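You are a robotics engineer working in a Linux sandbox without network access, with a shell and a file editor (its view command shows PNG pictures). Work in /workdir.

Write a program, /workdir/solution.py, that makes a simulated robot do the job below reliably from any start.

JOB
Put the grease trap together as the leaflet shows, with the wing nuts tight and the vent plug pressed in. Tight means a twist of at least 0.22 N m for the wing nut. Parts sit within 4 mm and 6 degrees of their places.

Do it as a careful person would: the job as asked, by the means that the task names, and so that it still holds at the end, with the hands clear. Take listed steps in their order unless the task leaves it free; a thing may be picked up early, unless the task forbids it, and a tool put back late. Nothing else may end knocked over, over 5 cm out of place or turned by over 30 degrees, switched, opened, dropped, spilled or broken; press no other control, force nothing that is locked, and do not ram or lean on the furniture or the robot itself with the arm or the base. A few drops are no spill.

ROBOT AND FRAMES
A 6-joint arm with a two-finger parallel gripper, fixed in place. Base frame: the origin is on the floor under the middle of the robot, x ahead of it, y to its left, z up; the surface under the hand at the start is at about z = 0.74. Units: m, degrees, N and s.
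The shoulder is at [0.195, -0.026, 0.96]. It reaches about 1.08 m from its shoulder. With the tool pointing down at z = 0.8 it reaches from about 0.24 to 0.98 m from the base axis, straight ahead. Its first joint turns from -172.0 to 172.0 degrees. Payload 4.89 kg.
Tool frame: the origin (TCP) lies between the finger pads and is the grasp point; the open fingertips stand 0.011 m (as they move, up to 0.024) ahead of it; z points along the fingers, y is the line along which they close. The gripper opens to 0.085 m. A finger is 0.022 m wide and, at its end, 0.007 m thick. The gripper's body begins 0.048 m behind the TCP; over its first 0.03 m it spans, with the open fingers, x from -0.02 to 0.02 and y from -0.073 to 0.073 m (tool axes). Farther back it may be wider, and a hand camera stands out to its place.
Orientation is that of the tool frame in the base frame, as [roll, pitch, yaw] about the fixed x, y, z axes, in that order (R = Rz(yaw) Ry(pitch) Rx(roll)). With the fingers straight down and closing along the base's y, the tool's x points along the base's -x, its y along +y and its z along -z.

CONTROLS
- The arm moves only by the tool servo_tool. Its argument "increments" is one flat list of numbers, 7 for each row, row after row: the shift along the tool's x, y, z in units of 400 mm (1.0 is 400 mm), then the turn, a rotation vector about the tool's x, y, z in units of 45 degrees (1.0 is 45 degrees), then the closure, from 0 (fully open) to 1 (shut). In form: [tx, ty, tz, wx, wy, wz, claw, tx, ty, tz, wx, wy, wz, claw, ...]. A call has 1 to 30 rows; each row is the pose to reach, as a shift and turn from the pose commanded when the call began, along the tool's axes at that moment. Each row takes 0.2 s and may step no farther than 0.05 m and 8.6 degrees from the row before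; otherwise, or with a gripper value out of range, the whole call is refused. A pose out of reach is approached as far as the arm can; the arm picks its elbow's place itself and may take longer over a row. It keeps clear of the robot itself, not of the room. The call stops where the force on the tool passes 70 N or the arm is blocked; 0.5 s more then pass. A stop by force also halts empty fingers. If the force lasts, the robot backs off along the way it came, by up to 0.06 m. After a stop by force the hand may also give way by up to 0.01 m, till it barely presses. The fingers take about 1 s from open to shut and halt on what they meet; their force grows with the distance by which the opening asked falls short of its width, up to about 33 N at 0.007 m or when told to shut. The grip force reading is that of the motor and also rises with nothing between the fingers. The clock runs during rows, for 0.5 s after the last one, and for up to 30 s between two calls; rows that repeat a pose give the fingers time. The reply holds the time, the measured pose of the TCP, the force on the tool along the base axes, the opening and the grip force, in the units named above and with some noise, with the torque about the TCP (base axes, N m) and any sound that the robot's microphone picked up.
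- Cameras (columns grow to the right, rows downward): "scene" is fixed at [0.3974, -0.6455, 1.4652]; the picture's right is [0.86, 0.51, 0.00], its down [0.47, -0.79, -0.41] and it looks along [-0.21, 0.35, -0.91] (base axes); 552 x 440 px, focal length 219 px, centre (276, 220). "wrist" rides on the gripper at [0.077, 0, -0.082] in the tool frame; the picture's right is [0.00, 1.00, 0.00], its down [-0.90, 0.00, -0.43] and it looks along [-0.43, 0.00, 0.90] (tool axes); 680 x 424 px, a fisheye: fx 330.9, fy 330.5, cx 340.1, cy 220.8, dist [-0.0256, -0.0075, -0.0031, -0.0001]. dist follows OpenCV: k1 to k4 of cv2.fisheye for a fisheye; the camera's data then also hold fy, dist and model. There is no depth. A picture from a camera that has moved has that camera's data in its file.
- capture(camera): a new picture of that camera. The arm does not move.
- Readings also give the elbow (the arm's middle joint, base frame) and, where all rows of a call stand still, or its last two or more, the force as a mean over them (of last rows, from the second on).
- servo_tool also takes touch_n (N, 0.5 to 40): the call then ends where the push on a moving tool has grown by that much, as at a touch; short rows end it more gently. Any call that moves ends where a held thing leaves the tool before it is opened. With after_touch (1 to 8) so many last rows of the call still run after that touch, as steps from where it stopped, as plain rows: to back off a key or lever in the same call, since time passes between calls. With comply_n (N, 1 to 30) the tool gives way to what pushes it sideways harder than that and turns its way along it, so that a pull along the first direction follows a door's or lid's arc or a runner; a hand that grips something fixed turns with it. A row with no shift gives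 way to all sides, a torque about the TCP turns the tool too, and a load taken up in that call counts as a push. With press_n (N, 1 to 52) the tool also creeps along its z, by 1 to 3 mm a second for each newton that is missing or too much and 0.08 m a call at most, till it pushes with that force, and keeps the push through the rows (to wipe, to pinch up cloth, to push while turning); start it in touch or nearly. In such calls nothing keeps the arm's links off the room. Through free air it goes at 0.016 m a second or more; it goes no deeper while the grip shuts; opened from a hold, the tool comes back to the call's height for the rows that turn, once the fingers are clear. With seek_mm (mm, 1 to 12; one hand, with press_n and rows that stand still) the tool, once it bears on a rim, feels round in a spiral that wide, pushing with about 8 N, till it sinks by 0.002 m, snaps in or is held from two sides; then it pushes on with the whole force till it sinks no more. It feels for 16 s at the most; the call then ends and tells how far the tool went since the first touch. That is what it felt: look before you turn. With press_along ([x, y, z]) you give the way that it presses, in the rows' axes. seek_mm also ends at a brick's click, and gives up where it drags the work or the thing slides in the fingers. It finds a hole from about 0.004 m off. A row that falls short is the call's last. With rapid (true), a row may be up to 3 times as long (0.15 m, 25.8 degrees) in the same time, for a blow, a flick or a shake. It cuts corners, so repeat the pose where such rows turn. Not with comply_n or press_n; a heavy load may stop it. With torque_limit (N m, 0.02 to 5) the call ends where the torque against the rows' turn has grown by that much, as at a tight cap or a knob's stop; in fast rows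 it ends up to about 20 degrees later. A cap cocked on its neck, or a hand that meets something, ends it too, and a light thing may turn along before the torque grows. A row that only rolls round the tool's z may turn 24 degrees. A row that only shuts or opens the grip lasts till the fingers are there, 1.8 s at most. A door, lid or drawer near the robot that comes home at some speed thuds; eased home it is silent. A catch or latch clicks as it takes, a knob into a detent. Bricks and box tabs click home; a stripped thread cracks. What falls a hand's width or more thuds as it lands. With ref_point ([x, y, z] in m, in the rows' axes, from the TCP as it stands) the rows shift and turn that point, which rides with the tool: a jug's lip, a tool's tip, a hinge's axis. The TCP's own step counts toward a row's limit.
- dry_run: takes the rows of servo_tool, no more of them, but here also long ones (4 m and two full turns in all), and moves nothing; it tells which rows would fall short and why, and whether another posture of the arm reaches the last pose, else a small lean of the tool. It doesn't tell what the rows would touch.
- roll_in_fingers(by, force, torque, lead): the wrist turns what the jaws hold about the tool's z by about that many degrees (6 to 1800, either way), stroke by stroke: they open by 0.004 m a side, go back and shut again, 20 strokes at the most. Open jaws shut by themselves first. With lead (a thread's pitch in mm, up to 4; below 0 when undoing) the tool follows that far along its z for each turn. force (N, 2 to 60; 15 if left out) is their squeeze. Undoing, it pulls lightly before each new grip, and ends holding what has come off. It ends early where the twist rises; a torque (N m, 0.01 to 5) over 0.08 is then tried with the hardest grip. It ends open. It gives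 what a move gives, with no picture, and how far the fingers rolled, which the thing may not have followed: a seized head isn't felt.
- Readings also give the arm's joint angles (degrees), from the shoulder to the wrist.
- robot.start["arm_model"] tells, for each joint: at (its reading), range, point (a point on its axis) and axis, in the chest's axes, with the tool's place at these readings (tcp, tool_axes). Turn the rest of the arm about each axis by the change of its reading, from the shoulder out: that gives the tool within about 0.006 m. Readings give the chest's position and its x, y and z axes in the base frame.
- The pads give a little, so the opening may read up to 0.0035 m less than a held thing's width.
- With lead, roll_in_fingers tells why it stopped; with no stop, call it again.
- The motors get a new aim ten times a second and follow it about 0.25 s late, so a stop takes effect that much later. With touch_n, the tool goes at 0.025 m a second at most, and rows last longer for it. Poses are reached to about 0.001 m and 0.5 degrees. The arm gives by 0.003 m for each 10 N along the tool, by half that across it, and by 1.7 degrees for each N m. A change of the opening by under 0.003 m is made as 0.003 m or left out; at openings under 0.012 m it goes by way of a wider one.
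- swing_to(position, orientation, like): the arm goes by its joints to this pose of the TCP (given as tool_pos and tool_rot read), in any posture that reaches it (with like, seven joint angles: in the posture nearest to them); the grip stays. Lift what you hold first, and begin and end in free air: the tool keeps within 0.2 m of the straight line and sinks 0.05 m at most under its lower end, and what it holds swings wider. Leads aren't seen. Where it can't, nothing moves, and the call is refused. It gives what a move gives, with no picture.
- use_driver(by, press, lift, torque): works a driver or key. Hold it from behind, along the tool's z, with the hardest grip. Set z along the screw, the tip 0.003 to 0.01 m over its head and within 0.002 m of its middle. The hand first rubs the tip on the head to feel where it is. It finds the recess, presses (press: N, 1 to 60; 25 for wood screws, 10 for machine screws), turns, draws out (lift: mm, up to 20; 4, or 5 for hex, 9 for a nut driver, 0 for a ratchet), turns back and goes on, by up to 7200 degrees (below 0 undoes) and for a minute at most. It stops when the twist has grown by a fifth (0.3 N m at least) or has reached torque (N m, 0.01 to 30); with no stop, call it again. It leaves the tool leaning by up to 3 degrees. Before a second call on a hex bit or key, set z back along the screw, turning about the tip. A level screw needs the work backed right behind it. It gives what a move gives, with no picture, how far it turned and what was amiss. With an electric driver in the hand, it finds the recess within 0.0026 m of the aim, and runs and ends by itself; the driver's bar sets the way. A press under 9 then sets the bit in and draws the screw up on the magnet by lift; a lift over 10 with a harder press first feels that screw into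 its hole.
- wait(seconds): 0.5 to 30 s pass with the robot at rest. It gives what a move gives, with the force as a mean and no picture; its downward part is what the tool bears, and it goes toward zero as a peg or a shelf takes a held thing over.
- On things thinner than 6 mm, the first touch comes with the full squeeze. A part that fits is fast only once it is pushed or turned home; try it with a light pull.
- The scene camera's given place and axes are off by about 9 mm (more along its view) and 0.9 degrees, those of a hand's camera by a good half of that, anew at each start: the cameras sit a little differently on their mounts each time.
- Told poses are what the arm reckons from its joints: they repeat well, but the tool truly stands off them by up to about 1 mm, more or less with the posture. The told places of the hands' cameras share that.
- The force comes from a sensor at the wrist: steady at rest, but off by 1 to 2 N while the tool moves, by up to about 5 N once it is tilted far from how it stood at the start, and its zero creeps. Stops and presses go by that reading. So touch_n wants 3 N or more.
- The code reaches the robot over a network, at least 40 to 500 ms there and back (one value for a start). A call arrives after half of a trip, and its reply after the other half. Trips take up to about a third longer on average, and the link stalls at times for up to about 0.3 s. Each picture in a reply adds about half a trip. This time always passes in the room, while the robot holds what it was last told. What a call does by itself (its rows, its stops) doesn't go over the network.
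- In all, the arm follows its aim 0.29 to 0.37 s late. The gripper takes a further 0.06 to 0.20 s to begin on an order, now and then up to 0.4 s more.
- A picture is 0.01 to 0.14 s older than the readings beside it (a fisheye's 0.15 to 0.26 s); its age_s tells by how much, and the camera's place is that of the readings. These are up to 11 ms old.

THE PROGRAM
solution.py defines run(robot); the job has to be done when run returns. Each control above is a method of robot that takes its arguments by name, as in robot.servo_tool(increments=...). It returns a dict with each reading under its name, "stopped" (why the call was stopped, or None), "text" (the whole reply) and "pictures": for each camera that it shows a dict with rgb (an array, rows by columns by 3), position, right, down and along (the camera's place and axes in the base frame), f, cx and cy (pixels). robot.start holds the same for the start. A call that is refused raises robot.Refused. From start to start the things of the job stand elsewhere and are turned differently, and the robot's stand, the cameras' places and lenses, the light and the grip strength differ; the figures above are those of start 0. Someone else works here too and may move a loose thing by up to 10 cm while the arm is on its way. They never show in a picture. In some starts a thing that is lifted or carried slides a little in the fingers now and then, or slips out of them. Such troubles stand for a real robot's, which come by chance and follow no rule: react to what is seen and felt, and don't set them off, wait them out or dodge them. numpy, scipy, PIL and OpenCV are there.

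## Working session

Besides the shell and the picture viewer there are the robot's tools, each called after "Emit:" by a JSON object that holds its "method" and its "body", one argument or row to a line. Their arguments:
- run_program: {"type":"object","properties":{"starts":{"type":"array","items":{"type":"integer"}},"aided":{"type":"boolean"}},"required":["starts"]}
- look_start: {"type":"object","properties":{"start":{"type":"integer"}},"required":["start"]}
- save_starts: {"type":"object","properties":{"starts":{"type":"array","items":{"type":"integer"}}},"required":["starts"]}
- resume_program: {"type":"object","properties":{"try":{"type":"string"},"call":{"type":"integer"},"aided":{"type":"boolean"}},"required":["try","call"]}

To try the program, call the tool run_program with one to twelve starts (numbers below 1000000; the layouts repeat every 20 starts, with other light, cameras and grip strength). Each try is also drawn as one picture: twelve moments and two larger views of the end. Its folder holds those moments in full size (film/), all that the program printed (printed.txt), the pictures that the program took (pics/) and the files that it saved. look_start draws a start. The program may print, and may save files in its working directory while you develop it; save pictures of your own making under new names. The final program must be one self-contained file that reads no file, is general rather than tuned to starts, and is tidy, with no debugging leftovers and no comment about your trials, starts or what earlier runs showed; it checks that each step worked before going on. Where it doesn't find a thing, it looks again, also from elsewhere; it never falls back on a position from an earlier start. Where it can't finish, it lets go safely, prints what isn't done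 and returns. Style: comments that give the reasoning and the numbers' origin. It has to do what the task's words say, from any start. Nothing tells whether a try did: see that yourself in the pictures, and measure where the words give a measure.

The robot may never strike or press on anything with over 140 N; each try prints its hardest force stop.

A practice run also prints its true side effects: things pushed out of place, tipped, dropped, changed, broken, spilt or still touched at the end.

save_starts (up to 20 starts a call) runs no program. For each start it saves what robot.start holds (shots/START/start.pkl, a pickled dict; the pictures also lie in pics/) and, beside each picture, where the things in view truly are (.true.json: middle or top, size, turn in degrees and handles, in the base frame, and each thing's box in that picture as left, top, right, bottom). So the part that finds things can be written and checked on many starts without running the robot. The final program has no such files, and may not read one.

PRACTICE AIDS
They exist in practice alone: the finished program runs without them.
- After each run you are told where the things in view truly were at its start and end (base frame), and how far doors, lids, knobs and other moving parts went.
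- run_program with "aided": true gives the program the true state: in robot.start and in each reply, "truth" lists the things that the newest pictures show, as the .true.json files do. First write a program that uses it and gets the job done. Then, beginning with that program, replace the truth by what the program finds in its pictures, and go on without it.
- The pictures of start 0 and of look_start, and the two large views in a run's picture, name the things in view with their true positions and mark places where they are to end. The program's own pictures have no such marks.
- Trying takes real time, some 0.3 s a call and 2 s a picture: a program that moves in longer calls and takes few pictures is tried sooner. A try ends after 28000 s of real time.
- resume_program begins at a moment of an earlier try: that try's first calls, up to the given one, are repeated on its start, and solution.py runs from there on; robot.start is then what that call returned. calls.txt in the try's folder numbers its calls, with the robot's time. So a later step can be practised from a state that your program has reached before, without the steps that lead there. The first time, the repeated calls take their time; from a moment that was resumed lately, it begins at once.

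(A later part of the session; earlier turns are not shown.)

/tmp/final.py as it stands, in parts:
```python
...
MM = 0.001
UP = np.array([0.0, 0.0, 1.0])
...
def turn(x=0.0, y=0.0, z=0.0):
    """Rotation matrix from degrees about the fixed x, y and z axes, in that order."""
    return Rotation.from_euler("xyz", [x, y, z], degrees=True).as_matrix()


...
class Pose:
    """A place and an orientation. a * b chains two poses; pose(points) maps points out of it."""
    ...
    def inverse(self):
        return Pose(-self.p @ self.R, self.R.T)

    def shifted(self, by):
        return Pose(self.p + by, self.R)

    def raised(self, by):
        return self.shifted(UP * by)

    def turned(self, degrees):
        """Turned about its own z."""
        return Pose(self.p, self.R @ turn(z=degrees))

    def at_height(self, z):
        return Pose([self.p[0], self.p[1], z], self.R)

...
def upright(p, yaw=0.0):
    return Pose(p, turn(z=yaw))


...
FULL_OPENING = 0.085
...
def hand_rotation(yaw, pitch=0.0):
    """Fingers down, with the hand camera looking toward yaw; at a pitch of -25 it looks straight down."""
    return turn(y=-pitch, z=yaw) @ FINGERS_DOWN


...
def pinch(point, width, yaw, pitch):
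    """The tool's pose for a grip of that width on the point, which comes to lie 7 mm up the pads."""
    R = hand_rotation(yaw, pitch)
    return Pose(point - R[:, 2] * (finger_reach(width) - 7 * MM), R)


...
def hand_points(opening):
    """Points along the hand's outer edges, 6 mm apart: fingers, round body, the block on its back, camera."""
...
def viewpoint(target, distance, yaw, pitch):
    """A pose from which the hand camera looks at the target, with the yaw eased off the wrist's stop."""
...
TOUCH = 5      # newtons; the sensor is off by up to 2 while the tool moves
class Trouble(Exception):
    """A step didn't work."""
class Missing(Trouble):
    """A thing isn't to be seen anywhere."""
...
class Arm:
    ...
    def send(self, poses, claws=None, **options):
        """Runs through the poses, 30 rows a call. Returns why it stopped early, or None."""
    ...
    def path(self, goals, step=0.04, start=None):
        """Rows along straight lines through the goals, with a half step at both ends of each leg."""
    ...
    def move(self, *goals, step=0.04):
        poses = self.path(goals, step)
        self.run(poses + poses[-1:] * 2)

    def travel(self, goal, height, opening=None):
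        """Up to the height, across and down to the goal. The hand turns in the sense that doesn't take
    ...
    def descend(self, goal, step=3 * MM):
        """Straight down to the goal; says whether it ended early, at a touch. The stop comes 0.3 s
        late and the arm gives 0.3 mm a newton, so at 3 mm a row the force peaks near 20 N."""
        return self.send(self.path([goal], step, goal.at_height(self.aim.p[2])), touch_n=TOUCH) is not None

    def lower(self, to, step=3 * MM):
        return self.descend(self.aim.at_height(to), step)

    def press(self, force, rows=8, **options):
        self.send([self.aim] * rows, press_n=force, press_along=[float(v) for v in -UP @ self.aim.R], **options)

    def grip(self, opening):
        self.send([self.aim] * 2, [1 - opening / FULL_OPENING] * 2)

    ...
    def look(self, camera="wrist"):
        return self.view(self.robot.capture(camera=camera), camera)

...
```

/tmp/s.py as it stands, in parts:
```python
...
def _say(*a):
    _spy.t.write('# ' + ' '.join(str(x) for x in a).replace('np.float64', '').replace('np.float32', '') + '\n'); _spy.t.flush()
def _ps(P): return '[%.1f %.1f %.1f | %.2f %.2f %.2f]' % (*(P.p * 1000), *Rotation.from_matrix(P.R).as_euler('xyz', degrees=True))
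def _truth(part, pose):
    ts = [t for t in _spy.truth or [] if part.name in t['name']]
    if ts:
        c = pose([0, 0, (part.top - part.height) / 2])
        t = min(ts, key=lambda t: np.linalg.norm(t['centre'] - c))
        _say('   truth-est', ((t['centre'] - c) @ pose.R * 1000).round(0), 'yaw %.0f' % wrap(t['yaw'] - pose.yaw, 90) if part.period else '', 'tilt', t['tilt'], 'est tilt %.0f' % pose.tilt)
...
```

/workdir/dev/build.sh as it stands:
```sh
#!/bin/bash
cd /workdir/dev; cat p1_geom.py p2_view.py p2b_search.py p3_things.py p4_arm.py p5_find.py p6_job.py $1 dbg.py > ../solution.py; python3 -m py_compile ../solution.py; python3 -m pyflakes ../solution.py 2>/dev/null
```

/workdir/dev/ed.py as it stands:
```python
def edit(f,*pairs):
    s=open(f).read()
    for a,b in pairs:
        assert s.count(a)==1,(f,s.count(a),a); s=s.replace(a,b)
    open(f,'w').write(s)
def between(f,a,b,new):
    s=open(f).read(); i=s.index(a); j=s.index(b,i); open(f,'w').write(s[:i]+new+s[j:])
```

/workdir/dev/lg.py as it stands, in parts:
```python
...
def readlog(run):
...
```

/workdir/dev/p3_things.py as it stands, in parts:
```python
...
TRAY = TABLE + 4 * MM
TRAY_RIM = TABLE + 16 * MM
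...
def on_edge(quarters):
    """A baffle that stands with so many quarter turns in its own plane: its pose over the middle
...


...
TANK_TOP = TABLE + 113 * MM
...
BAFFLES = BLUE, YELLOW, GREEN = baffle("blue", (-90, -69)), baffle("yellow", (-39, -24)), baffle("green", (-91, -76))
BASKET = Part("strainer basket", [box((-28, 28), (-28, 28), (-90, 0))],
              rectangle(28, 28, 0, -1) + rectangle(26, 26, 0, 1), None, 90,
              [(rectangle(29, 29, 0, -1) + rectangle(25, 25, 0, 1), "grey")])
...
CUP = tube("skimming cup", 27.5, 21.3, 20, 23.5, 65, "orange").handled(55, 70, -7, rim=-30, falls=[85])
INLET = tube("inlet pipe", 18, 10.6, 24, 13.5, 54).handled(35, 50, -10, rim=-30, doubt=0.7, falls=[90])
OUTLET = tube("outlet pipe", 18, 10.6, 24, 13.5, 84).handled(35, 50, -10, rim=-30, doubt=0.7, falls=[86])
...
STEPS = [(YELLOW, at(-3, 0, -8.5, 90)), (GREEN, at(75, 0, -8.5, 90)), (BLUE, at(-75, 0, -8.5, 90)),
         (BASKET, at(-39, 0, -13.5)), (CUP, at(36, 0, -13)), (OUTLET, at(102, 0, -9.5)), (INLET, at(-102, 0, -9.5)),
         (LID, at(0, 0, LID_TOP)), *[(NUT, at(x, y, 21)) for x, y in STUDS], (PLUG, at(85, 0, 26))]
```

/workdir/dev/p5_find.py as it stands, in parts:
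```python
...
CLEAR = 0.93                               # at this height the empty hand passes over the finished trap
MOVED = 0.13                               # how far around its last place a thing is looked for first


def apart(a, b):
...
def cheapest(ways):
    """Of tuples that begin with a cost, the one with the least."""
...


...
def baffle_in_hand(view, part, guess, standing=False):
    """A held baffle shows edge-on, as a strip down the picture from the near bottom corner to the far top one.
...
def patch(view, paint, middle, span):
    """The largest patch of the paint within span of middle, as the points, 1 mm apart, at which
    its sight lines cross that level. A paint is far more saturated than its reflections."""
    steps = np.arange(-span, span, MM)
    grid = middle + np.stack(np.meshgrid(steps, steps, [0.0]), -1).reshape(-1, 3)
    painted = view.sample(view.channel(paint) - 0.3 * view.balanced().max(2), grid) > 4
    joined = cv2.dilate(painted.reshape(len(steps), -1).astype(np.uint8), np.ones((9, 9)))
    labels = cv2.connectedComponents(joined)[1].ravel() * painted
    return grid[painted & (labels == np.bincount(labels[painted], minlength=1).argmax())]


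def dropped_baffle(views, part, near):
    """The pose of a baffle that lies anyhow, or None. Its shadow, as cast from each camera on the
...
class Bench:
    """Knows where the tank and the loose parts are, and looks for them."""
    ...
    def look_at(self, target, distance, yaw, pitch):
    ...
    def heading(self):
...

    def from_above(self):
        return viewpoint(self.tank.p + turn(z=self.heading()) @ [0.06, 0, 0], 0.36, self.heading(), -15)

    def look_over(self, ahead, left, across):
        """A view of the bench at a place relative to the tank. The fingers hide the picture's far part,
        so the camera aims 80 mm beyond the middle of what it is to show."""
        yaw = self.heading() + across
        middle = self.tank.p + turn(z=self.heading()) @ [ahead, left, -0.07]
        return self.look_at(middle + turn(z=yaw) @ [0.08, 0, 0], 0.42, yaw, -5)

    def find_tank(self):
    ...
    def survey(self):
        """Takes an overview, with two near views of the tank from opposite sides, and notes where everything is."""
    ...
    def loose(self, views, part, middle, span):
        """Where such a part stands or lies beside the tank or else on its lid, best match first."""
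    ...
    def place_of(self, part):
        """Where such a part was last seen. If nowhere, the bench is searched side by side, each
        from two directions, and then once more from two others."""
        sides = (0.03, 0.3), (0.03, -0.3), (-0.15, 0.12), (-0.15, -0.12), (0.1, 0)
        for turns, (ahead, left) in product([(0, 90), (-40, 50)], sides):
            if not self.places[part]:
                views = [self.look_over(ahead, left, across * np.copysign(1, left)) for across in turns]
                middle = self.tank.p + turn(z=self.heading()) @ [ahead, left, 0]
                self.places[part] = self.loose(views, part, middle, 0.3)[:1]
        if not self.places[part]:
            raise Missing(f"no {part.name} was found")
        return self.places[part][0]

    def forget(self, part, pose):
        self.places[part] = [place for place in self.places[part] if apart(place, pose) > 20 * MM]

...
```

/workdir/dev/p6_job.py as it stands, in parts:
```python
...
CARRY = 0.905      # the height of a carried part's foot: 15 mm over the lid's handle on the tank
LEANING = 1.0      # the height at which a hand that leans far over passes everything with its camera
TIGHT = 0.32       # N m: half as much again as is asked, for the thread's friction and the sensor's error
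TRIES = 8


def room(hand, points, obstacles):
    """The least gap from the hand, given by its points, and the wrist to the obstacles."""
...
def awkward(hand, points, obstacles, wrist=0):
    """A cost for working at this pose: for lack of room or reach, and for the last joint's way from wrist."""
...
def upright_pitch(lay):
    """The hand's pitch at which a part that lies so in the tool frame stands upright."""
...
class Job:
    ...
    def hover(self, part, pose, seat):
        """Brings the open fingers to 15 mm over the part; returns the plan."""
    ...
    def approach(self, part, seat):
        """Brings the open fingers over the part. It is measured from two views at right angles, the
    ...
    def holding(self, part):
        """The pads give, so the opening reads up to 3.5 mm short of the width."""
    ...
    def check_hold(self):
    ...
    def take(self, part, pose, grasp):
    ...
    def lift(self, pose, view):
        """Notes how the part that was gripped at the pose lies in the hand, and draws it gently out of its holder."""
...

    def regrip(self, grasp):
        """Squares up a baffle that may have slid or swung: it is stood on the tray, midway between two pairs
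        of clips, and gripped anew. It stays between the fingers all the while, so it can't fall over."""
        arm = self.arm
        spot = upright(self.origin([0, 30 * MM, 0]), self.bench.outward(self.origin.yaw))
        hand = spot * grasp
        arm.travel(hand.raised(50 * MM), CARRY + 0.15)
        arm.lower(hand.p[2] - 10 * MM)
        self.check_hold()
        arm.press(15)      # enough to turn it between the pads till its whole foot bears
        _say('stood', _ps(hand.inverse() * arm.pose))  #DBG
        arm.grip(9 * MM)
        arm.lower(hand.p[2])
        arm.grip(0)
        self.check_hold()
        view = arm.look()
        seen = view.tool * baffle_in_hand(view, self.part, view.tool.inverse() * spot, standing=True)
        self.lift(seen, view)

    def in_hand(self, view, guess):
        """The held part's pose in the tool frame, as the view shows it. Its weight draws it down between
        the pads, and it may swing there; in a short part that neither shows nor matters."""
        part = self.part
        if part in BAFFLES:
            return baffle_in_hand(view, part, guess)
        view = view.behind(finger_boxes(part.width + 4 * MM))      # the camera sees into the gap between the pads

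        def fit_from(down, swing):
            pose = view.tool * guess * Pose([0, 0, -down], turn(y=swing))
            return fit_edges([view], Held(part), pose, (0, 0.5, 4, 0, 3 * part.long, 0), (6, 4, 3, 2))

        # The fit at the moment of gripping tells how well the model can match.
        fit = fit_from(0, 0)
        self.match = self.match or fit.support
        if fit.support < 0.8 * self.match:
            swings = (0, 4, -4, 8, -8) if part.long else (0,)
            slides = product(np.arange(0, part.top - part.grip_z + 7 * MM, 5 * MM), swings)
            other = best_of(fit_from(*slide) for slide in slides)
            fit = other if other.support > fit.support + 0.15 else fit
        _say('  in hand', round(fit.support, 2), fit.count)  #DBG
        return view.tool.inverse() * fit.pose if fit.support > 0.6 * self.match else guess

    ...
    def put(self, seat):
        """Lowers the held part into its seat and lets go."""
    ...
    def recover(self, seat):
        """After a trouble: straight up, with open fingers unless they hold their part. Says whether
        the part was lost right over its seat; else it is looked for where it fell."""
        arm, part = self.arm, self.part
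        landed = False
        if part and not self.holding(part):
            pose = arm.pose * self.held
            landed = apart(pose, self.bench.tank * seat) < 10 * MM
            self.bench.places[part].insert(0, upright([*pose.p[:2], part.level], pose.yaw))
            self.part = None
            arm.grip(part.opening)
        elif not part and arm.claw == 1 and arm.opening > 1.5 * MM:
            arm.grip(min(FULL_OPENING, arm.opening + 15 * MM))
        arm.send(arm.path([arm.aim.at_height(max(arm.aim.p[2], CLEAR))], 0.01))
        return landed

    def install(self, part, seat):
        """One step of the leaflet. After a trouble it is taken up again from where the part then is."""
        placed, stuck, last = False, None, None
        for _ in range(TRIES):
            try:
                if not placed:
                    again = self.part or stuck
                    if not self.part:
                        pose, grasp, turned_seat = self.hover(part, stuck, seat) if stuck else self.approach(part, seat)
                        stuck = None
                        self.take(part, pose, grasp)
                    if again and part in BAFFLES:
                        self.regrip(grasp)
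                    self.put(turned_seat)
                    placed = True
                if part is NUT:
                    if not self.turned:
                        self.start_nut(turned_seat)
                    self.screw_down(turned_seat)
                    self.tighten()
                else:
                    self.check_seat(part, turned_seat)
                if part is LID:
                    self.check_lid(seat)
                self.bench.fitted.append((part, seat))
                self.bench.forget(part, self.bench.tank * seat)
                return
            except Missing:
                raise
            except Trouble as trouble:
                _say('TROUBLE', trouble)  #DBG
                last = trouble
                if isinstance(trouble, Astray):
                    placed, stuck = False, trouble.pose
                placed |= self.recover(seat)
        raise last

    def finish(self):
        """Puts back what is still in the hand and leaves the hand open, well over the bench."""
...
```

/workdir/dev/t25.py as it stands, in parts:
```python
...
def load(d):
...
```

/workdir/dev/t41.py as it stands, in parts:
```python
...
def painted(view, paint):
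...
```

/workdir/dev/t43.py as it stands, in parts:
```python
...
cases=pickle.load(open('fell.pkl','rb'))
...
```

```bash
cd /workdir/dev; cat > e.py <<'EOF'
from ed import edit
edit('p5_find.py',
("""    joined = cv2.dilate(painted.reshape(len(steps), -1).astype(np.uint8), np.ones((9, 9)))
    labels = cv2.connectedComponents(joined)[1].ravel() * painted
""","""    labels = cv2.connectedComponents(painted.reshape(len(steps), -1).astype(np.uint8))[1].ravel()
"""))
EOF
python3 e.py; ./build.sh; OMP_NUM_THREADS=1 python3 t43.py | cut -c1-110
```

```text
0 yellow err [-1.  0.  0.] z [-2.  1.] tilt 87 vs 88 ['rms 0.5 filled 0.00 1.00'] 1.0s
1 green err [-1.  2. -4.] z [-7.  0.] tilt 104 vs 100 ['rms 1.9 filled 0.00 1.00'] 1.0s
2 blue err [-1.  0. -2.] z [-4. -2.] tilt 90 vs 90 ['rms 1.6 filled 0.63 0.98'] 1.0s
4 yellow err [-1. -0. -0.] z [ 0. -1.] tilt 97 vs 97 ['rms 0.6 filled 0.00 1.00'] 0.9s
5 blue err [-2. -1. -1.] z [-1. -1.] tilt 12 vs 12 ['rms 0.7 filled 0.57 1.00'] 0.8s
7 yellow err [-1.  0.  2.] z [1. 1.] tilt 5 vs 4 ['rms 0.7 filled 0.00 1.00'] 0.8s
8 green err [-2. -2. -7.] z [-11.  -3.] tilt 173 vs 176 ['rms 3.5 filled 0.12 0.74'] 0.8s
9 blue err [-0.  1. -0.] z [-2.  1.] tilt 90 vs 90 ['rms 0.7 filled 0.69 0.97'] 0.9s
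11 yellow err [ 1. -1. -1.] z [-1. -0.] tilt 40 vs 40 ['rms 0.9 filled 0.06 1.00'] 0.9s
12 green err [ 1. -3. -3.] z [-1. -5.] tilt 74 vs 71 ['rms 1.6 filled 0.00 0.81'] 0.9s
13 blue err [ 0. -2. -1.] z [-1.  0.] tilt 80 vs 81 ['rms 0.6 filled 0.64 1.00'] 0.9s
15 yellow err [-1. -1. -1.] z [-2. -1.] tilt 91 vs 90 ['rms 1.0 filled 0.00 1.00'] 1.0s
16 green err [ 0. -1. -3.] z [-4. -2.] tilt 90 vs 90 ['rms 0.9 filled 0.00 1.00'] 0.9s
17 blue err [ 1. -1. -2.] z [-3. -1.] tilt 89 vs 88 ['rms 1.0 filled 0.68 0.97'] 0.9s
19 yellow err [ 1. -1.  0.] z [-0. -0.] tilt 46 vs 46 ['rms 0.8 filled 0.00 1.00'] 0.8s
20 green err [ 1. -1. -2.] z [-3. -1.] tilt 71 vs 72 ['rms 0.5 filled 0.00 1.00'] 0.9s
23 yellow err [-1. -1. -0.] z [0. 0.] tilt 9 vs 9 ['rms 0.6 filled 0.00 1.00'] 0.8s
24 green err [-2. -2. -6.] z [-8. -6.] tilt 15 vs 16 ['rms 1.7 filled 0.00 1.00'] 0.8s
28 green err [-1. -0. -2.] z [-3. -2.] tilt 90 vs 90 ['rms 2.2 filled 0.00 0.74'] 1.0s
29 blue err [-1.  1. -2.] z [-5.  0.] tilt 93 vs 90 ['rms 1.7 filled 0.69 1.00'] 0.9s
```

```bash
cd /workdir/dev; cat > e.py <<'EOF'
from ed import edit
edit('p5_find.py',
("""MOVED = 0.13                               # how far around its last place a thing is looked for first
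""","""MOVED = 0.13                               # how far around its last place a thing is looked for first
SIDES = (0.03, 0.3), (0.03, -0.3), (-0.15, 0.12), (-0.15, -0.12), (0.1, 0)      # of the tank: ahead and to the left
"""),
("""        sides = (0.03, 0.3), (0.03, -0.3), (-0.15, 0.12), (-0.15, -0.12), (0.1, 0)
        for turns, (ahead, left) in product([(0, 90), (-40, 50)], sides):
""","""        for turns, (ahead, left) in product([(0, 90), (-40, 50)], SIDES):
"""),
("""                middle = self.tank.p + turn(z=self.heading()) @ [ahead, left, 0]
                self.places[part] = self.loose(views, part, middle, 0.3)[:1]
""","""                self.places[part] = self.loose(views, part, self.beside(ahead, left), 0.3)[:1]
"""),
("""    def from_above(self):
        return viewpoint(self.tank.p + turn(z=self.heading()) @ [0.06, 0, 0], 0.36, self.heading(), -15)
""","""    def beside(self, ahead, left):
        return self.tank.p + turn(z=self.heading()) @ [ahead, left, 0]

    def from_above(self):
        return viewpoint(self.beside(0.06, 0), 0.36, self.heading(), -15)
"""),
("""        middle = self.tank.p + turn(z=self.heading()) @ [ahead, left, -0.07]
        return self.look_at(middle + turn(z=yaw) @ [0.08, 0, 0], 0.42, yaw, -5)
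""","""        return self.look_at(self.beside(ahead, left) + turn(z=yaw) @ [0.08, 0, -0.07], 0.42, yaw, -5)
"""),
("""    def forget(self, part, pose):""","""    def find_dropped(self, part):
        \"\"\"Finds a baffle that lies anyhow: its paint in an overview, then its pose from four sides.\"\"\"
        lost = [(place.p - self.tank.p)[:2] @ turn(z=self.heading())[:2, :2] for place in self.places[part][:1]]
        self.places[part] = []
        for across, (ahead, left) in product((0, 40), [*lost, *SIDES]):
            view = self.look_over(ahead, left, across)
            points = patch(view, part.paint, self.beside(ahead, left) - 0.03 * UP, 0.3)
            if len(points) > 800:      # mm2: a tenth of its face, and more than its picture on the leaflet
                near = points.mean(0)
                views = [self.look_at(near, 0.3, self.heading() + across / 2 + k, -3) for k in (-130, -50, 30, 110)]
                if pose := dropped_baffle(views, part, near):
                    return pose
        raise Missing(f"the {part.name} was lost")

    def forget(self, part, pose):"""))
s=open('p6_job.py').read()
a=s.index('    def regrip(self, grasp):'); b=s.index('    def in_hand(self, view, guess):')
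s=s[:a]+'''    def plan_dropped(self, part, pose):
        """The least awkward grip on any edge of a baffle that lies anyhow: the hand's pose, the way
        in along the plate, and the baffle's pose in the hand. The pads may meet it somewhat askew."""
        points, obstacles = hand_points(PINCH), self.bench.obstacles(pose.p)
        ways = []
        for half, quarters, share, pitch in product((0, 180), range(4), np.linspace(-1, 1, 5), range(-40, 41, 20)):
            stood, corner = on_edge(quarters)
            frame, point = pose.turned(half) * stood.inverse(), (corner - 11 * MM) * [share, 0, 1]
            held = pinch(point, part.width, 0, pitch).inverse() * stood
            if np.linalg.norm(stood(part.gaps) - point, axis=1).min() < 5 * MM:
                continue
            for skew in 0, 12, -12, 24, -24:
                hand = frame * Pose(point, turn(x=skew)) * pinch(0 * UP, part.width, 0, pitch)
                lean = 180 - hand.tilt      # a level hand would pass through the wrist's singular posture
                if lean < 70 and hand(points)[:, 2].min() > TRAY and room(hand, points, obstacles) > MM:
                    cost = self.cost(hand, points, obstacles) + 0.1 * lean + 0.3 * abs(skew)
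                    cost += 0.3 * max(0, TRAY_RIM + 10 * MM - hand(points)[:, 2].min()) / MM
                    way_in = frame.R @ hand_rotation(0, pitch)[:, 2]
                    ways.append((cost + 0.03 * abs(upright_pitch(held)), hand, way_in, held))
        if not ways:
            raise Missing(f"the {part.name} lies where the fingers can't get at it")
        best = cheapest(ways); _say('retrieve', len(ways), 'cost %.1f' % best[0], _ps(best[1]), 'skew %.0f' % np.degrees(np.arccos(min(1, best[2] @ best[1].R[:, 2]))), 'upright at %.0f' % upright_pitch(best[3]))  #DBG
        return cheapest(ways)[1:]

    def retrieve(self, part):
        """Takes a baffle that was dropped, or that sticks in the tank, by whichever edge is free."""
        arm = self.arm
        pose = self.bench.find_dropped(part)
        self.bench.places[part] = []
        hand, way_in, held = self.plan_dropped(part, pose)
        self.bench.places[part] = [pose]
        entry = hand.shifted(-30 * MM * way_in)
        arm.travel(entry.at_height(max(LEANING, entry.p[2])), LEANING + 0.03, PINCH)
        touched = arm.descend(entry) or arm.send(arm.path([hand], 3 * MM), touch_n=TOUCH)
        if np.linalg.norm(arm.pose.p - hand.p) < 8 * MM or not touched:
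            arm.grip(0)
        if not self.holding(part):
            self.barred.append(hand)
            arm.grip(PINCH)
            arm.send(arm.path([entry.at_height(max(entry.p[2], arm.aim.p[2]))], 5 * MM))
            raise Trouble(f"the fingers didn't get hold of the {part.name}")
        self.part, self.held, self.bench.places[part] = part, held, []
        arm.move(entry.raised(15 * MM), step=5 * MM)

    def stand(self, grasp):
        """Stands the held baffle on its tray, midway between two pairs of clips, on the edge that hangs lowest,
        and grips it anew with the grasp. It stays between the fingers all the while, so it can't fall over."""
        arm, points = self.arm, hand_points(self.part.opening)
        stood, _ = on_edge(round(upright_pitch(self.held) / 90))
        obstacles = self.bench.obstacles(self.origin.p)
        spots = [upright(self.origin([0, y * MM, 0]), self.origin.yaw + half).at_height(TRAY) * stood
                 for y in (30, -30) for half in (0, 180)]
        grasps = self.held.inverse(), grasp
        spot = min(spots, key=lambda spot: sum(awkward(spot * either, points, obstacles) for either in grasps))
        hand = spot * self.held.inverse()
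        arm.travel(hand.raised(50 * MM), CARRY + 0.16)
        arm.lower(hand.p[2] - 15 * MM)
        self.check_hold()
        arm.press(15)      # enough to turn it between the pads till its whole foot bears
        _say('stood', _ps(hand.inverse() * arm.pose), _ps(arm.pose)); _truth(self.part, spot)  #DBG
        arm.grip(9 * MM)
        arm.move(spot * grasp, step=8 * MM)
        arm.grip(0)
        self.held = grasp.inverse()
        self.check_hold()
        return spot

    def regrip(self, grasp):
        """Gives the held baffle the grasp, however it hangs. One that hangs sideways or head down is
        first gripped aslant by a corner, which lets the hand stand it on its next edge."""
        while quarters := round(upright_pitch(self.held) / 90):
            (stood, corner), side = on_edge(quarters), np.sign(quarters)
            self.stand(stood.inverse() * pinch((corner - 11 * MM) * [side, 0, 1], self.part.width, 0, -48 * side))
        spot = self.stand(grasp)
        view = self.arm.look()
        self.lift(view.tool * baffle_in_hand(view, self.part, view.tool.inverse() * spot, standing=True), view)

'''+s[b:]
open('p6_job.py','w').write(s)
edit('p6_job.py',
("""TRIES = 8
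""","""PINCH = 16 * MM    # the opening for a dropped baffle, whose pose is good to some 3 mm
TRIES = 8
"""),
("""        arm.send(arm.path([arm.aim.at_height(max(arm.aim.p[2], CLEAR))], 0.01))""","""        arm.send(arm.path([arm.aim.at_height(max(arm.aim.p[2], LEANING))], 0.01))"""),
("""        placed, stuck, last = False, None, None
""","""        taken, placed, stuck, last = False, False, None, None
"""),
("""                if not placed:
                    again = self.part or stuck
                    if not self.part:
                        pose, grasp, turned_seat = self.hover(part, stuck, seat) if stuck else self.approach(part, seat)
                        stuck = None
                        self.take(part, pose, grasp)
                    if again and part in BAFFLES:
                        self.regrip(grasp)
                    self.put(turned_seat)
""","""                if not placed:
                    if taken and part in BAFFLES:
                        if not self.part:
                            self.retrieve(part)
                        self.regrip(grasp)
                    elif not self.part:
                        pose, grasp, turned_seat = self.hover(part, stuck, seat) if stuck else self.approach(part, seat)
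                        stuck = None
                        self.take(part, pose, grasp)
                    self.put(turned_seat)
"""),
("""                last = trouble
""","""                last, taken = trouble, taken or placed or self.part is not None
"""))
edit('p5_find.py',("""        self.places[part] = []
        for across""","""        for across"""),
("""        lost = [(place.p - self.tank.p)[:2] @ turn(z=self.heading())[:2, :2] for place in self.places[part][:1]]
""","""        lost = (self.places[part] or [self.tank])[0].p - self.tank.p
"""),
("""product((0, 40), [*lost, *SIDES])""","""product((0, 40), [(lost @ turn(z=self.heading()))[:2], *SIDES])"""))
EOF
python3 e.py; ./build.sh; cat > t45.py <<'EOF'
from t43 import *
import types
from lg import readlog
P=pickle.load(open('fellposes.pkl','rb'))
S._say=lambda *a: print('   ',*a); S._truth=lambda *a:0
for i,(p,R) in P.items():
    c=cases[i]; part={'y':YELLOW,'g':GREEN,'b':BLUE}[c['t']['name'][0]]
    job=Job.__new__(Job); job.barred=[]; job.bench=Bench(None); t=c['tank']
    job.bench.tank=upright([*t['centre'][:2],TANK_TOP],t['yaw'])
    T={x['name']:x for x in readlog(c['run'])[0][2]['truth']}
    for q in BASKET,CUP,INLET,OUTLET:
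        if q.name in T: job.bench.places[q]=[upright([*T[q.name]['centre'][:2],q.level],T[q.name]['yaw'])]
    print(i,part.paint,c['t']['foot_top_z'],end=''); t0=time.time()
    try: job.plan_dropped(part,Pose(p,R))
    except Trouble as e: print('   ',e)
print(time.time()-t0)
EOF
python3 t45.py
```

```text
0 yellow [0.74, 0.765]    the yellow baffle lies where the fingers can't get at it
1 green [0.742, 0.762]    the green baffle lies where the fingers can't get at it
2 blue [0.74, 0.743]    the blue baffle lies where the fingers can't get at it
4 yellow [0.752, 0.848]    retrieve 234 cost 11.3 [782.3 -269.0 842.5 | -151.68 10.76 92.78] skew 11 upright at 110
5 blue [0.744, 0.851]    retrieve 239 cost 2.1 [808.4 -258.7 843.7 | 170.39 -7.49 105.05] skew 0 upright at -0
7 yellow [0.744, 0.839]    retrieve 232 cost 1.5 [693.9 -393.6 846.3 | -175.38 -0.05 87.70] skew 0 upright at -0
8 green [0.744, 0.839]    retrieve 63 cost 9.2 [625.8 -392.7 841.3 | 175.36 4.70 85.68] skew 0 upright at 180
9 blue [0.744, 0.778]    the blue baffle lies where the fingers can't get at it
11 yellow [0.799, 0.94]    retrieve 344 cost 3.1 [461.7 473.7 941.6 | -178.57 0.19 130.83] skew 0 upright at -40
12 green [0.763, 0.896]    retrieve 212 cost 4.4 [532.0 510.8 884.5 | -177.57 4.22 129.62] skew 0 upright at -70
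13 blue [0.74, 0.763]    the blue baffle lies where the fingers can't get at it
15 yellow [0.74, 0.743]    the yellow baffle lies where the fingers can't get at it
16 green [0.764, 0.767]    the green baffle lies where the fingers can't get at it
17 blue [0.74, 0.777]    retrieve 26 cost 102.9 [709.1 -453.7 781.7 | -131.17 -12.19 2.60] skew 23 upright at 70
19 yellow [0.798, 0.941]    retrieve 360 cost 3.1 [562.1 -43.1 904.5 | 179.40 -3.56 98.50] skew 0 upright at -50
20 green [0.744, 0.778]    the green baffle lies where the fingers can't get at it
23 yellow [0.744, 0.849]    retrieve 233 cost 1.9 [701.5 -326.0 845.3 | -172.78 -5.98 91.64] skew 0 upright at -0
24 green [0.74, 0.837]    retrieve 166 cost 2.4 [679.4 -233.7 836.5 | 165.86 3.37 97.61] skew 0 upright at -0
28 green [0.75, 0.857]    retrieve 156 cost 4.8 [619.5 53.0 860.6 | -178.58 0.43 94.71] skew 0 upright at 90
29 blue [0.854, 0.857]    retrieve 2 cost 76.8 [529.7 74.6 862.5 | 115.48 -8.62 -97.39] skew 23 upright at 160
0.1695561408996582
```

```bash
cd /workdir/dev; cat > e.py <<'EOF'
from ed import edit
s=open('p6_job.py').read()
a=s.index('    def plan_dropped(self'); b=s.index('    def stand(self, grasp):')
s=s[:a]+'''    def plan_dropped(self, part, pose):
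        """The least awkward grip on any edge of a baffle that lies anyhow. If it lies too flat for the hand,
        the fingers come in askew, and the lower one lifts that edge till the plate is in line with them.
        Returns the hand's poses before the edge, around it and in line, and the baffle's pose in the hand."""
        points, obstacles = hand_points(part.opening), self.bench.obstacles(pose.p, but=pose)
        ways = []
        for half, quarters, share, pitch, skew in product(
                (0, 180), range(4), np.linspace(-1, 1, 5), range(-40, 41, 20), range(-45, 46, 15)):
            stood, corner = on_edge(quarters)
            foot, point = pose.turned(half) * stood.inverse(), (corner - 11 * MM) * [share, 0, 1]
            grasp = pinch(point, part.width, 0, pitch)
            in_line = foot * Pose(R=turn(x=skew)) * grasp
            lean = 180 - in_line.tilt
            if lean > 60 or (foot.R @ turn(x=skew))[2, 2] < foot.R[2, 2]:
                continue
            # The askew fingers stop a little short, so that the upper one stays off the plate.
            hand = foot * Pose(point, turn(x=skew)) * pinch(UP * abs(skew) / 15 * MM, part.width, 0, pitch)
            low, solid = hand(points)[:, 2].min(), np.linalg.norm(stood(part.gaps) - point, axis=1).min() > 5 * MM
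            if solid and low > TRAY and room(hand, points, obstacles) > MM:
                cost = self.cost(hand, points, obstacles) + 0.2 * lean + 0.3 * abs(skew) + 5 * (quarters > 0)
                cost += 0.5 * max(0, TRAY_RIM + 10 * MM - low) / MM      # a rim or a clip may be in the way
                entry = hand.shifted(-30 * MM * foot.R @ turn(x=skew / 2) @ grasp.R[:, 2])
                ways.append((cost, entry, hand, in_line, grasp.inverse() * stood))
        if not ways:
            raise Missing(f"the {part.name} lies where the fingers can't get at it")
        best = cheapest(ways); _say('retrieve', len(ways), 'cost %.1f' % best[0], _ps(best[2]), 'arc %.0f' % (1000 * np.linalg.norm(best[2].p - best[3].p)), 'upright at %.0f' % upright_pitch(best[4]))  #DBG
        return cheapest(ways)[1:]

    def retrieve(self, part):
        """Takes a baffle that was dropped, or that sticks in the tank, by whichever edge is free."""
        arm = self.arm
        entry, hand, in_line, held = self.plan_dropped(part, self.bench.find_dropped(part))
        arm.travel(entry.at_height(max(LEANING, entry.p[2])), LEANING + 0.03, part.opening)
        if not arm.descend(entry):
            arm.send(arm.path([hand], 3 * MM), touch_n=TOUCH)
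        if np.linalg.norm(arm.pose.p - hand.p) < 6 * MM:
            arm.send(arm.path([in_line], 3 * MM), touch_n=TOUCH)
            arm.grip(0)
        if not self.holding(part):
            self.barred.append(hand)
            arm.grip(part.opening)
            arm.move(arm.aim.shifted(entry.p - hand.p), step=5 * MM)
            raise Trouble(f"the fingers didn't get hold of the {part.name}")
        self.part, self.held, self.bench.places[part] = part, held, []
        arm.move(arm.aim.shifted(entry.p - hand.p).raised(15 * MM), step=5 * MM)

'''+s[b:]
open('p6_job.py','w').write(s)
edit('p6_job.py',("""PINCH = 16 * MM    # the opening for a dropped baffle, whose pose is good to some 3 mm
""",""))
edit('p5_find.py',("""                if pose := dropped_baffle(views, part, near):
                    return pose
""","""                if pose := dropped_baffle(views, part, near):
                    self.places[part] = [pose]
                    return pose
"""))
EOF
python3 e.py; ./build.sh; python3 t45.py
```

```text
0 yellow [0.74, 0.765]    retrieve 17 cost 43.1 [188.6 -761.2 779.2 | -146.26 -2.57 -48.62] arc 72 upright at -90
1 green [0.742, 0.762]    retrieve 1 cost 46.9 [207.4 -730.2 775.3 | -149.16 -0.66 -36.17] arc 63 upright at 180
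2 blue [0.74, 0.743]    the blue baffle lies where the fingers can't get at it
4 yellow [0.752, 0.848]    retrieve 193 cost 16.4 [782.0 -269.1 843.8 | -154.68 11.22 91.85] arc 25 upright at 110
5 blue [0.744, 0.851]    retrieve 112 cost 3.3 [808.4 -258.7 843.7 | 170.39 -7.49 105.05] arc 0 upright at -0
7 yellow [0.744, 0.839]    retrieve 56 cost 1.9 [693.9 -393.6 846.3 | -175.38 -0.05 87.70] arc 0 upright at -0
8 green [0.744, 0.839]    retrieve 16 cost 9.5 [625.8 -392.7 841.3 | 175.36 4.70 85.68] arc 0 upright at 180
9 blue [0.744, 0.778]    retrieve 4 cost 995.6 [792.9 -419.7 785.1 | -128.56 31.33 92.60] arc 63 upright at -160
11 yellow [0.799, 0.94]    retrieve 60 cost 2.0 [461.7 473.7 941.6 | -178.57 0.19 130.83] arc 0 upright at -40
12 green [0.763, 0.896]    retrieve 56 cost 7.7 [532.0 510.8 884.5 | -177.57 4.22 129.62] arc 0 upright at -70
13 blue [0.74, 0.763]    retrieve 7 cost 33.9 [635.5 370.4 776.1 | 144.98 2.88 -147.54] arc 63 upright at -0
15 yellow [0.74, 0.743]    the yellow baffle lies where the fingers can't get at it
16 green [0.764, 0.767]    retrieve 7 cost 72.8 [746.7 -516.9 776.6 | -132.96 14.85 118.56] arc 63 upright at -160
17 blue [0.74, 0.777]    retrieve 91 cost 31.5 [760.4 -433.9 786.7 | 152.37 16.62 -171.60] arc 72 upright at -70
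19 yellow [0.798, 0.941]    retrieve 56 cost 2.7 [555.5 -0.9 942.2 | 179.40 6.43 98.40] arc 0 upright at -40
20 green [0.744, 0.778]    retrieve 2 cost 47.6 [519.9 -188.3 786.6 | 138.32 -11.37 39.04] arc 72 upright at 50
23 yellow [0.744, 0.849]    retrieve 54 cost 2.9 [701.5 -326.0 845.3 | -172.78 -5.98 91.64] arc 0 upright at -0
24 green [0.74, 0.837]    retrieve 91 cost 3.9 [676.6 -212.7 835.2 | 165.86 3.37 97.61] arc 0 upright at -0
28 green [0.75, 0.857]    retrieve 42 cost 7.4 [619.5 53.0 860.6 | -178.58 0.43 94.71] arc 0 upright at 90
29 blue [0.854, 0.857]    retrieve 8 cost 60.4 [526.3 69.6 870.2 | 137.80 0.27 -115.37] arc 63 upright at 180
0.362762451171875
```

```bash
cd /workdir/dev; cat > e.py <<'EOF'
from ed import edit
edit('p6_job.py',("""        if not ways:
            raise Missing(f"the {part.name} lies""","""        if not ways or cheapest(ways)[0] > 150:      # by then it is out of reach or of the wrist's range
            raise Missing(f"the {part.name} lies"""))
EOF
python3 e.py; cat > x7.py <<'EOF'

# practice only: lets go of each baffle once on its way, and lets the program recover
def run(robot):
    rng = np.random.default_rng(int(abs(robot.start['pictures']['wrist']['rgb'].sum()) % 100000))
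    job = Job(robot); arm, bench = job.arm, job.bench
    send, carry = arm.send, job.carry
    bench.survey()
    for part, seat in STEPS[:3]:
        u = rng.uniform(0.2, 1.1)
        def spy(poses, claws=None, **options):
            arm.send = send
            k = min(int(u * (len(poses) - 3)), len(poses) - 4); o = 1 - (part.width + 6 * MM) / FULL_OPENING
            ps = poses[:k + 4]
            send(ps + ps[-1:] * 2, [1] * k + [o] * 6); send(ps[-1:] * 2, [1, 1])
            _say('DROP', part.name, '%.2f' % u, _ps(bench.tank.inverse() * poses[k] * job.held))
            return 'the held thing left the tool'
        def armed(*a):
            job.carry = carry; arm.send = spy; carry(*a)
        job.carry = armed
        try:
            job.install(part, seat); _say('DONE', part.name)
        except Trouble as e:
            _say('FAILED', part.name, e)
            if job.part: break
    job.finish(); bench.look_over(0.03, -0.15, 0)
    _say('END', [(t['name'], t['foot_top_z'], t['tilt']) for t in _spy.truth or [] if 'baffle' in t['name'] or t['tilt'] > 2])
EOF
./build.sh x7.py
```

```text
(no output)
```

Emit:
{"method": "run_program", "body": {
  "starts": [221,223,226,227,230,305],
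  "aided": true
}}

```text
start 221: the program ran to its end; ended at 370 s after 135 calls; force stops 0; side effects: none; picture: runs/024_start221/film.png
truly, at the start (base frame, m): grease trap tank middle [0.389, -0.623, 0.806], turned 133.0 degrees; blue baffle middle [0.23, -0.854, 0.791], turned -38.0 degrees; yellow baffle middle [0.135, -0.781, 0.791], turned -38.0 degrees; green baffle middle [0.182, -0.818, 0.791], turned -38.0 degrees; strainer basket middle [0.083, -0.709, 0.789], turned -128.0 degrees; skimming cup middle [0.019, -0.792, 0.776], turned -128.0 degrees; inlet pipe middle [0.144, -0.94, 0.771], turned -128.0 degrees; outlet pipe middle [0.077, -0.888, 0.786], turned -128.0 degrees; trap lid middle [0.683, -0.343, 0.771], turned 164.0 degrees; wing nut middle [0.36, -0.448, 0.751], turned -37.0 degrees; wing nut middle [0.461, -0.419, 0.754], turned -136.0 degrees; wing nut middle [0.503, -0.462, 0.754], turned -136.0 degrees; wing nut middle [0.544, -0.506, 0.754], turned -136.0 degrees; vent plug middle [0.586, -0.549, 0.758], turned -137.0 degrees; grease trap parts tray middle [0.111, -0.82, 0.752], turned -128.0 degrees
truly, at the end (base frame, m): grease trap tank middle [0.389, -0.623, 0.806], turned 133.0 degrees; blue baffle middle [0.376, -0.818, 0.749], turned 142.0 degrees; yellow baffle middle [0.392, -0.625, 0.797], turned -47.0 degrees; green baffle middle [0.143, -0.788, 0.765], turned 131.0 degrees; strainer basket middle [0.083, -0.709, 0.789], turned -128.0 degrees; skimming cup middle [0.019, -0.792, 0.776], turned -128.0 degrees; inlet pipe middle [0.144, -0.94, 0.771], turned -128.0 degrees; outlet pipe middle [0.077, -0.888, 0.786], turned -128.0 degrees; trap lid middle [0.683, -0.343, 0.771],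 turned 164.0 degrees; wing nut middle [0.461, -0.419, 0.754], turned -136.0 degrees; wing nut middle [0.503, -0.462, 0.754], turned -136.0 degrees; wing nut middle [0.544, -0.506, 0.754], turned -136.0 degrees; vent plug middle [0.586, -0.549, 0.758], turned -137.0 degrees; grease trap parts tray middle [0.111, -0.82, 0.752], turned -128.0 degrees; grease trap leaflet middle [0.607, -0.808, 0.873], turned -136.0 degrees

start 223: the program ran to its end; ended at 491 s after 177 calls; force stops 0; side effects: none; picture: runs/024_start223/film.png
truly, at the start (base frame, m): grease trap tank middle [0.696, 0.004, 0.806], turned -87.0 degrees; blue baffle middle [0.84, -0.265, 0.791], turned 0.0 degrees; yellow baffle middle [0.72, -0.265, 0.791], turned 0.0 degrees; green baffle middle [0.78, -0.265, 0.791], turned 0.0 degrees; strainer basket middle [0.635, -0.24, 0.789], turned -90.0 degrees; skimming cup middle [0.635, -0.345, 0.776], turned -90.0 degrees; inlet pipe middle [0.825, -0.385, 0.771], turned -90.0 degrees; outlet pipe middle [0.74, -0.385, 0.786], turned -90.0 degrees; trap lid middle [0.593, 0.388, 0.77], turned 171.0 degrees; wing nut middle [0.581, 0.252, 0.754], turned -90.0 degrees; wing nut middle [0.641, 0.252, 0.754], turned -90.0 degrees; wing nut middle [0.701, 0.253, 0.754], turned -90.0 degrees; wing nut middle [0.761, 0.253, 0.754], turned -90.0 degrees
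truly, at the end (base frame, m): grease trap tank middle [0.696, 0.004, 0.806], turned -87.0 degrees; blue baffle middle [0.692, 0.078, 0.797], turned 93.0 degrees; yellow baffle middle [0.696, 0.006, 0.797], turned 93.0 degrees; green baffle middle [0.739, -0.249, 0.76], turned -90.0 degrees; strainer basket middle [0.635, -0.24, 0.789], turned -90.0 degrees; skimming cup middle [0.635, -0.345, 0.776], turned -90.0 degrees; inlet pipe middle [0.825, -0.385, 0.771], turned -90.0 degrees; outlet pipe middle [0.74, -0.385, 0.786], turned -90.0 degrees; trap lid middle [0.593, 0.388, 0.77], turned 171.0 degrees; wing nut middle [0.581, 0.252, 0.754], turned -90.0 degrees; wing nut middle [0.641, 0.252, 0.754], turned -90.0 degrees; wing nut middle [0.701, 0.253, 0.754], turned -90.0 degrees; wing nut middle [0.761, 0.253, 0.754], turned -90.0 degrees; vent plug middle [0.821, 0.253, 0.758], turned -90.0 degrees; grease trap parts tray middle [0.725, -0.31, 0.752], turned -90.0 degrees; grease trap leaflet middle [1.017, -0.046, 0.873], turned -93.0 degrees

start 226: the program ran to its end; ended at 405 s after 159 calls; force stops 0; side effects: none; picture: runs/024_start226/film.png
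truly, at the start (base frame, m): grease trap tank middle [0.456, 0.483, 0.806], turned 40.0 degrees; blue baffle middle [0.707, 0.372, 0.791], turned 51.0 degrees; yellow baffle middle [0.631, 0.279, 0.791], turned 51.0 degrees; green baffle middle [0.669, 0.325, 0.791], turned 51.0 degrees; strainer basket middle [0.557, 0.229, 0.789], turned -39.0 degrees; skimming cup middle [0.639, 0.163, 0.776], turned -39.0 degrees; inlet pipe middle [0.79, 0.284, 0.771], turned -39.0 degrees; outlet pipe middle [0.736, 0.219, 0.786], turned -39.0 degrees; trap lid middle [0.296, 0.835, 0.768], turned 42.0 degrees; wing nut middle [0.235, 0.382, 0.751], turned -144.0 degrees; wing nut middle [0.283, 0.641, 0.754], turned -47.0 degrees; wing nut middle [0.327, 0.681, 0.754], turned -47.0 degrees; wing nut middle [0.371, 0.722, 0.754], turned -47.0 degrees; vent plug middle [0.415, 0.763, 0.758], turned -47.0 degrees; grease trap parts tray middle [0.669, 0.254, 0.752], turned -39.0 degrees
truly, at the end (base frame, m): grease trap tank middle [0.456, 0.483, 0.806], turned 40.0 degrees; blue baffle middle [0.399, 0.434, 0.797], turned 41.0 degrees; yellow baffle middle [0.453, 0.481, 0.797], turned 41.0 degrees; green baffle middle [0.617, 0.449, 0.751], turned -39.0 degrees; strainer basket middle [0.557, 0.229, 0.789], turned -39.0 degrees; skimming cup middle [0.639, 0.163, 0.776], turned -39.0 degrees; inlet pipe middle [0.79, 0.284, 0.771], turned -39.0 degrees; outlet pipe middle [0.736, 0.219, 0.786], turned -39.0 degrees; trap lid middle [0.296, 0.835, 0.768], turned 42.0 degrees; wing nut middle [0.235, 0.382, 0.751], turned -144.0 degrees; wing nut middle [0.283, 0.641, 0.754], turned -47.0 degrees; wing nut middle [0.327, 0.681, 0.754], turned -47.0 degrees; wing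 nut middle [0.371, 0.722, 0.754], turned -47.0 degrees; vent plug middle [0.415, 0.763, 0.758], turned -47.0 degrees; grease trap leaflet middle [0.743, 0.637, 0.873], turned -44.0 degrees; grease trap parts tray middle [0.669, 0.254, 0.752], turned -39.0 degrees

start 227: the program ran to its end; ended at 808 s after 283 calls; force stops 0; side effects: none; picture: runs/024_start227/film.png
truly, at the start (base frame, m): grease trap tank middle [0.656, -0.209, 0.806], turned -26.0 degrees; blue baffle middle [0.795, -0.472, 0.791], turned 11.0 degrees; yellow baffle middle [0.678, -0.495, 0.791], turned 11.0 degrees; green baffle middle [0.737, -0.484, 0.791], turned 11.0 degrees; strainer basket middle [0.59, -0.487, 0.789], turned -79.0 degrees; skimming cup middle [0.61, -0.59, 0.776], turned -79.0 degrees; inlet pipe middle [0.804, -0.592, 0.771], turned -79.0 degrees; outlet pipe middle [0.721, -0.609, 0.786], turned -79.0 degrees; trap lid middle [0.785, 0.187, 0.771], turned 19.0 degrees; wing nut middle [0.465, 0.012, 0.751], turned 29.0 degrees; wing nut middle [0.665, 0.03, 0.754], turned -90.0 degrees; wing nut middle [0.725, 0.03, 0.754], turned -90.0 degrees; wing nut middle [0.785, 0.03, 0.754], turned -90.0 degrees; vent plug middle [0.845, 0.03, 0.758], turned -90.0 degrees; grease trap parts tray middle [0.691, -0.538, 0.752], turned -79.0 degrees
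truly, at the end (base frame, m): grease trap tank middle [0.656, -0.209, 0.806], turned -26.0 degrees; blue baffle middle [0.8, -0.471, 0.791], turned 11.0 degrees; yellow baffle middle [0.653, -0.208, 0.797], turned -26.0 degrees; green baffle middle [0.692, -0.395, 0.755], turned 101.0 degrees; strainer basket middle [0.591, -0.487, 0.789], turned -79.0 degrees; skimming cup middle [0.611, -0.59, 0.776], turned -79.0 degrees; inlet pipe middle [0.805, -0.592, 0.771], turned -79.0 degrees; outlet pipe middle [0.722, -0.609, 0.786], turned -79.0 degrees; trap lid middle [0.785, 0.187, 0.771], turned 19.0 degrees; wing nut middle [0.465, 0.012, 0.751], turned 29.0 degrees; wing nut middle [0.665, 0.03, 0.754], turned -90.0 degrees; wing nut middle [0.725, 0.03, 0.754], turned -90.0 degrees; wing nut middle [0.785, 0.03, 0.754], turned -90.0 degrees; vent plug middle [0.845, 0.03, 0.758], turned -90.0 degrees; grease trap parts tray middle [0.693, -0.538, 0.752], turned -79.0 degrees

start 230: the program ran to its end; ended at 276 s after 107 calls; force stops 0; side effects: none; picture: runs/024_start230/film.png
truly, at the start (base frame, m): grease trap tank middle [0.557, 0.006, 0.806], turned 9.0 degrees; blue baffle middle [0.668, -0.232, 0.791], turned 8.0 degrees; yellow baffle middle [0.549, -0.247, 0.791], turned 8.0 degrees; green baffle middle [0.608, -0.24, 0.791], turned 8.0 degrees; strainer basket middle [0.461, -0.234, 0.789], turned -82.0 degrees; skimming cup middle [0.475, -0.338, 0.776], turned -82.0 degrees; inlet pipe middle [0.669, -0.352, 0.771], turned -82.0 degrees; outlet pipe middle [0.585, -0.364, 0.786], turned -82.0 degrees; trap lid middle [0.565, 0.389, 0.771], turned -9.0 degrees; wing nut middle [0.485, 0.188, 0.754], turned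 -160.0 degrees; wing nut middle [0.555, 0.234, 0.754], turned -89.0 degrees; wing nut middle [0.615, 0.236, 0.754], turned -89.0 degrees; wing nut middle [0.675, 0.237, 0.754], turned -89.0 degrees; vent plug middle [0.735, 0.239, 0.758], turned -89.0 degrees; grease trap leaflet middle [0.897, -0.055, 0.873], turned -94.0 degrees; grease trap parts tray middle [0.56, -0.291, 0.752], turned -82.0 degrees
truly, at the end (base frame, m): grease trap tank middle [0.557, 0.006, 0.806], turned 9.0 degrees; blue baffle middle [0.483, -0.006, 0.797], turned 9.0 degrees; yellow baffle middle [0.554, 0.004, 0.797], turned 9.0 degrees; green baffle middle [0.559, -0.239, 0.765], turned -166.0 degrees; strainer basket middle [0.462, -0.234, 0.789], turned -82.0 degrees; skimming cup middle [0.476, -0.338, 0.776], turned -82.0 degrees; inlet pipe middle [0.67, -0.353, 0.771], turned -82.0 degrees; outlet pipe middle [0.585, -0.364, 0.786], turned -82.0 degrees; trap lid middle [0.565, 0.389, 0.771], turned -9.0 degrees; wing nut middle [0.485, 0.188, 0.754], turned -160.0 degrees; wing nut middle [0.555, 0.234, 0.754], turned -89.0 degrees; wing nut middle [0.615, 0.236, 0.754], turned -89.0 degrees; wing nut middle [0.675, 0.237, 0.754], turned -89.0 degrees; vent plug middle [0.735, 0.239, 0.758], turned -89.0 degrees; grease trap parts tray middle [0.561, -0.291, 0.752], turned -82.0 degrees; grease trap leaflet middle [0.897, -0.055, 0.873], turned -94.0 degrees

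start 305: the program ran to its end; ended at 462 s after 153 calls; force stops 0; side effects: none; picture: runs/024_start305/film.png
truly, at the start (base frame, m): grease trap tank middle [0.646, -0.116, 0.806], turned 173.0 degrees; blue baffle middle [0.809, -0.357, 0.791], turned -2.0 degrees; yellow baffle middle [0.689, -0.352, 0.791], turned -2.0 degrees; green baffle middle [0.749, -0.355, 0.791], turned -2.0 degrees; strainer basket middle [0.605, -0.324, 0.789], turned -92.0 degrees; skimming cup middle [0.601, -0.429, 0.776], turned -92.0 degrees; inlet pipe middle [0.79, -0.476, 0.771], turned -92.0 degrees; outlet pipe middle [0.705, -0.473, 0.786], turned -92.0 degrees; trap lid middle [0.695, 0.346, 0.771], turned 67.0 degrees; wing nut middle [0.558, 0.048, 0.751], turned -116.0 degrees; wing nut middle [0.665, 0.13, 0.754], turned -90.0 degrees; wing nut middle [0.725, 0.13, 0.754], turned -90.0 degrees; wing nut middle [0.785, 0.13, 0.754], turned -90.0 degrees; vent plug middle [0.845, 0.13, 0.758], turned -90.0 degrees; grease trap parts tray middle [0.693, -0.398, 0.752], turned -92.0 degrees
truly, at the end (base frame, m): grease trap tank middle [0.646, -0.116, 0.806], turned 173.0 degrees; blue baffle middle [0.721, -0.125, 0.797], turned -7.0 degrees; yellow baffle middle [0.648, -0.116, 0.797], turned -7.0 degrees; green baffle middle [0.63, -0.215, 0.775], turned -96.0 degrees; strainer basket middle [0.605, -0.325, 0.789], turned -92.0 degrees; skimming cup middle [0.601, -0.429, 0.776], turned -92.0 degrees; inlet pipe middle [0.79, -0.476, 0.771], turned -92.0 degrees; outlet pipe middle [0.705, -0.473, 0.786], turned -92.0 degrees; trap lid middle [0.695, 0.346, 0.771], turned 67.0 degrees; wing nut middle [0.558, 0.048, 0.751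], turned -116.0 degrees; wing nut middle [0.665, 0.13, 0.754], turned -90.0 degrees; wing nut middle [0.725, 0.13, 0.754], turned -90.0 degrees; wing nut middle [0.785, 0.13, 0.754], turned -90.0 degrees; vent plug middle [0.845, 0.13, 0.758], turned -90.0 degrees; grease trap parts tray middle [0.693, -0.398, 0.752], turned -92.0 degrees
```

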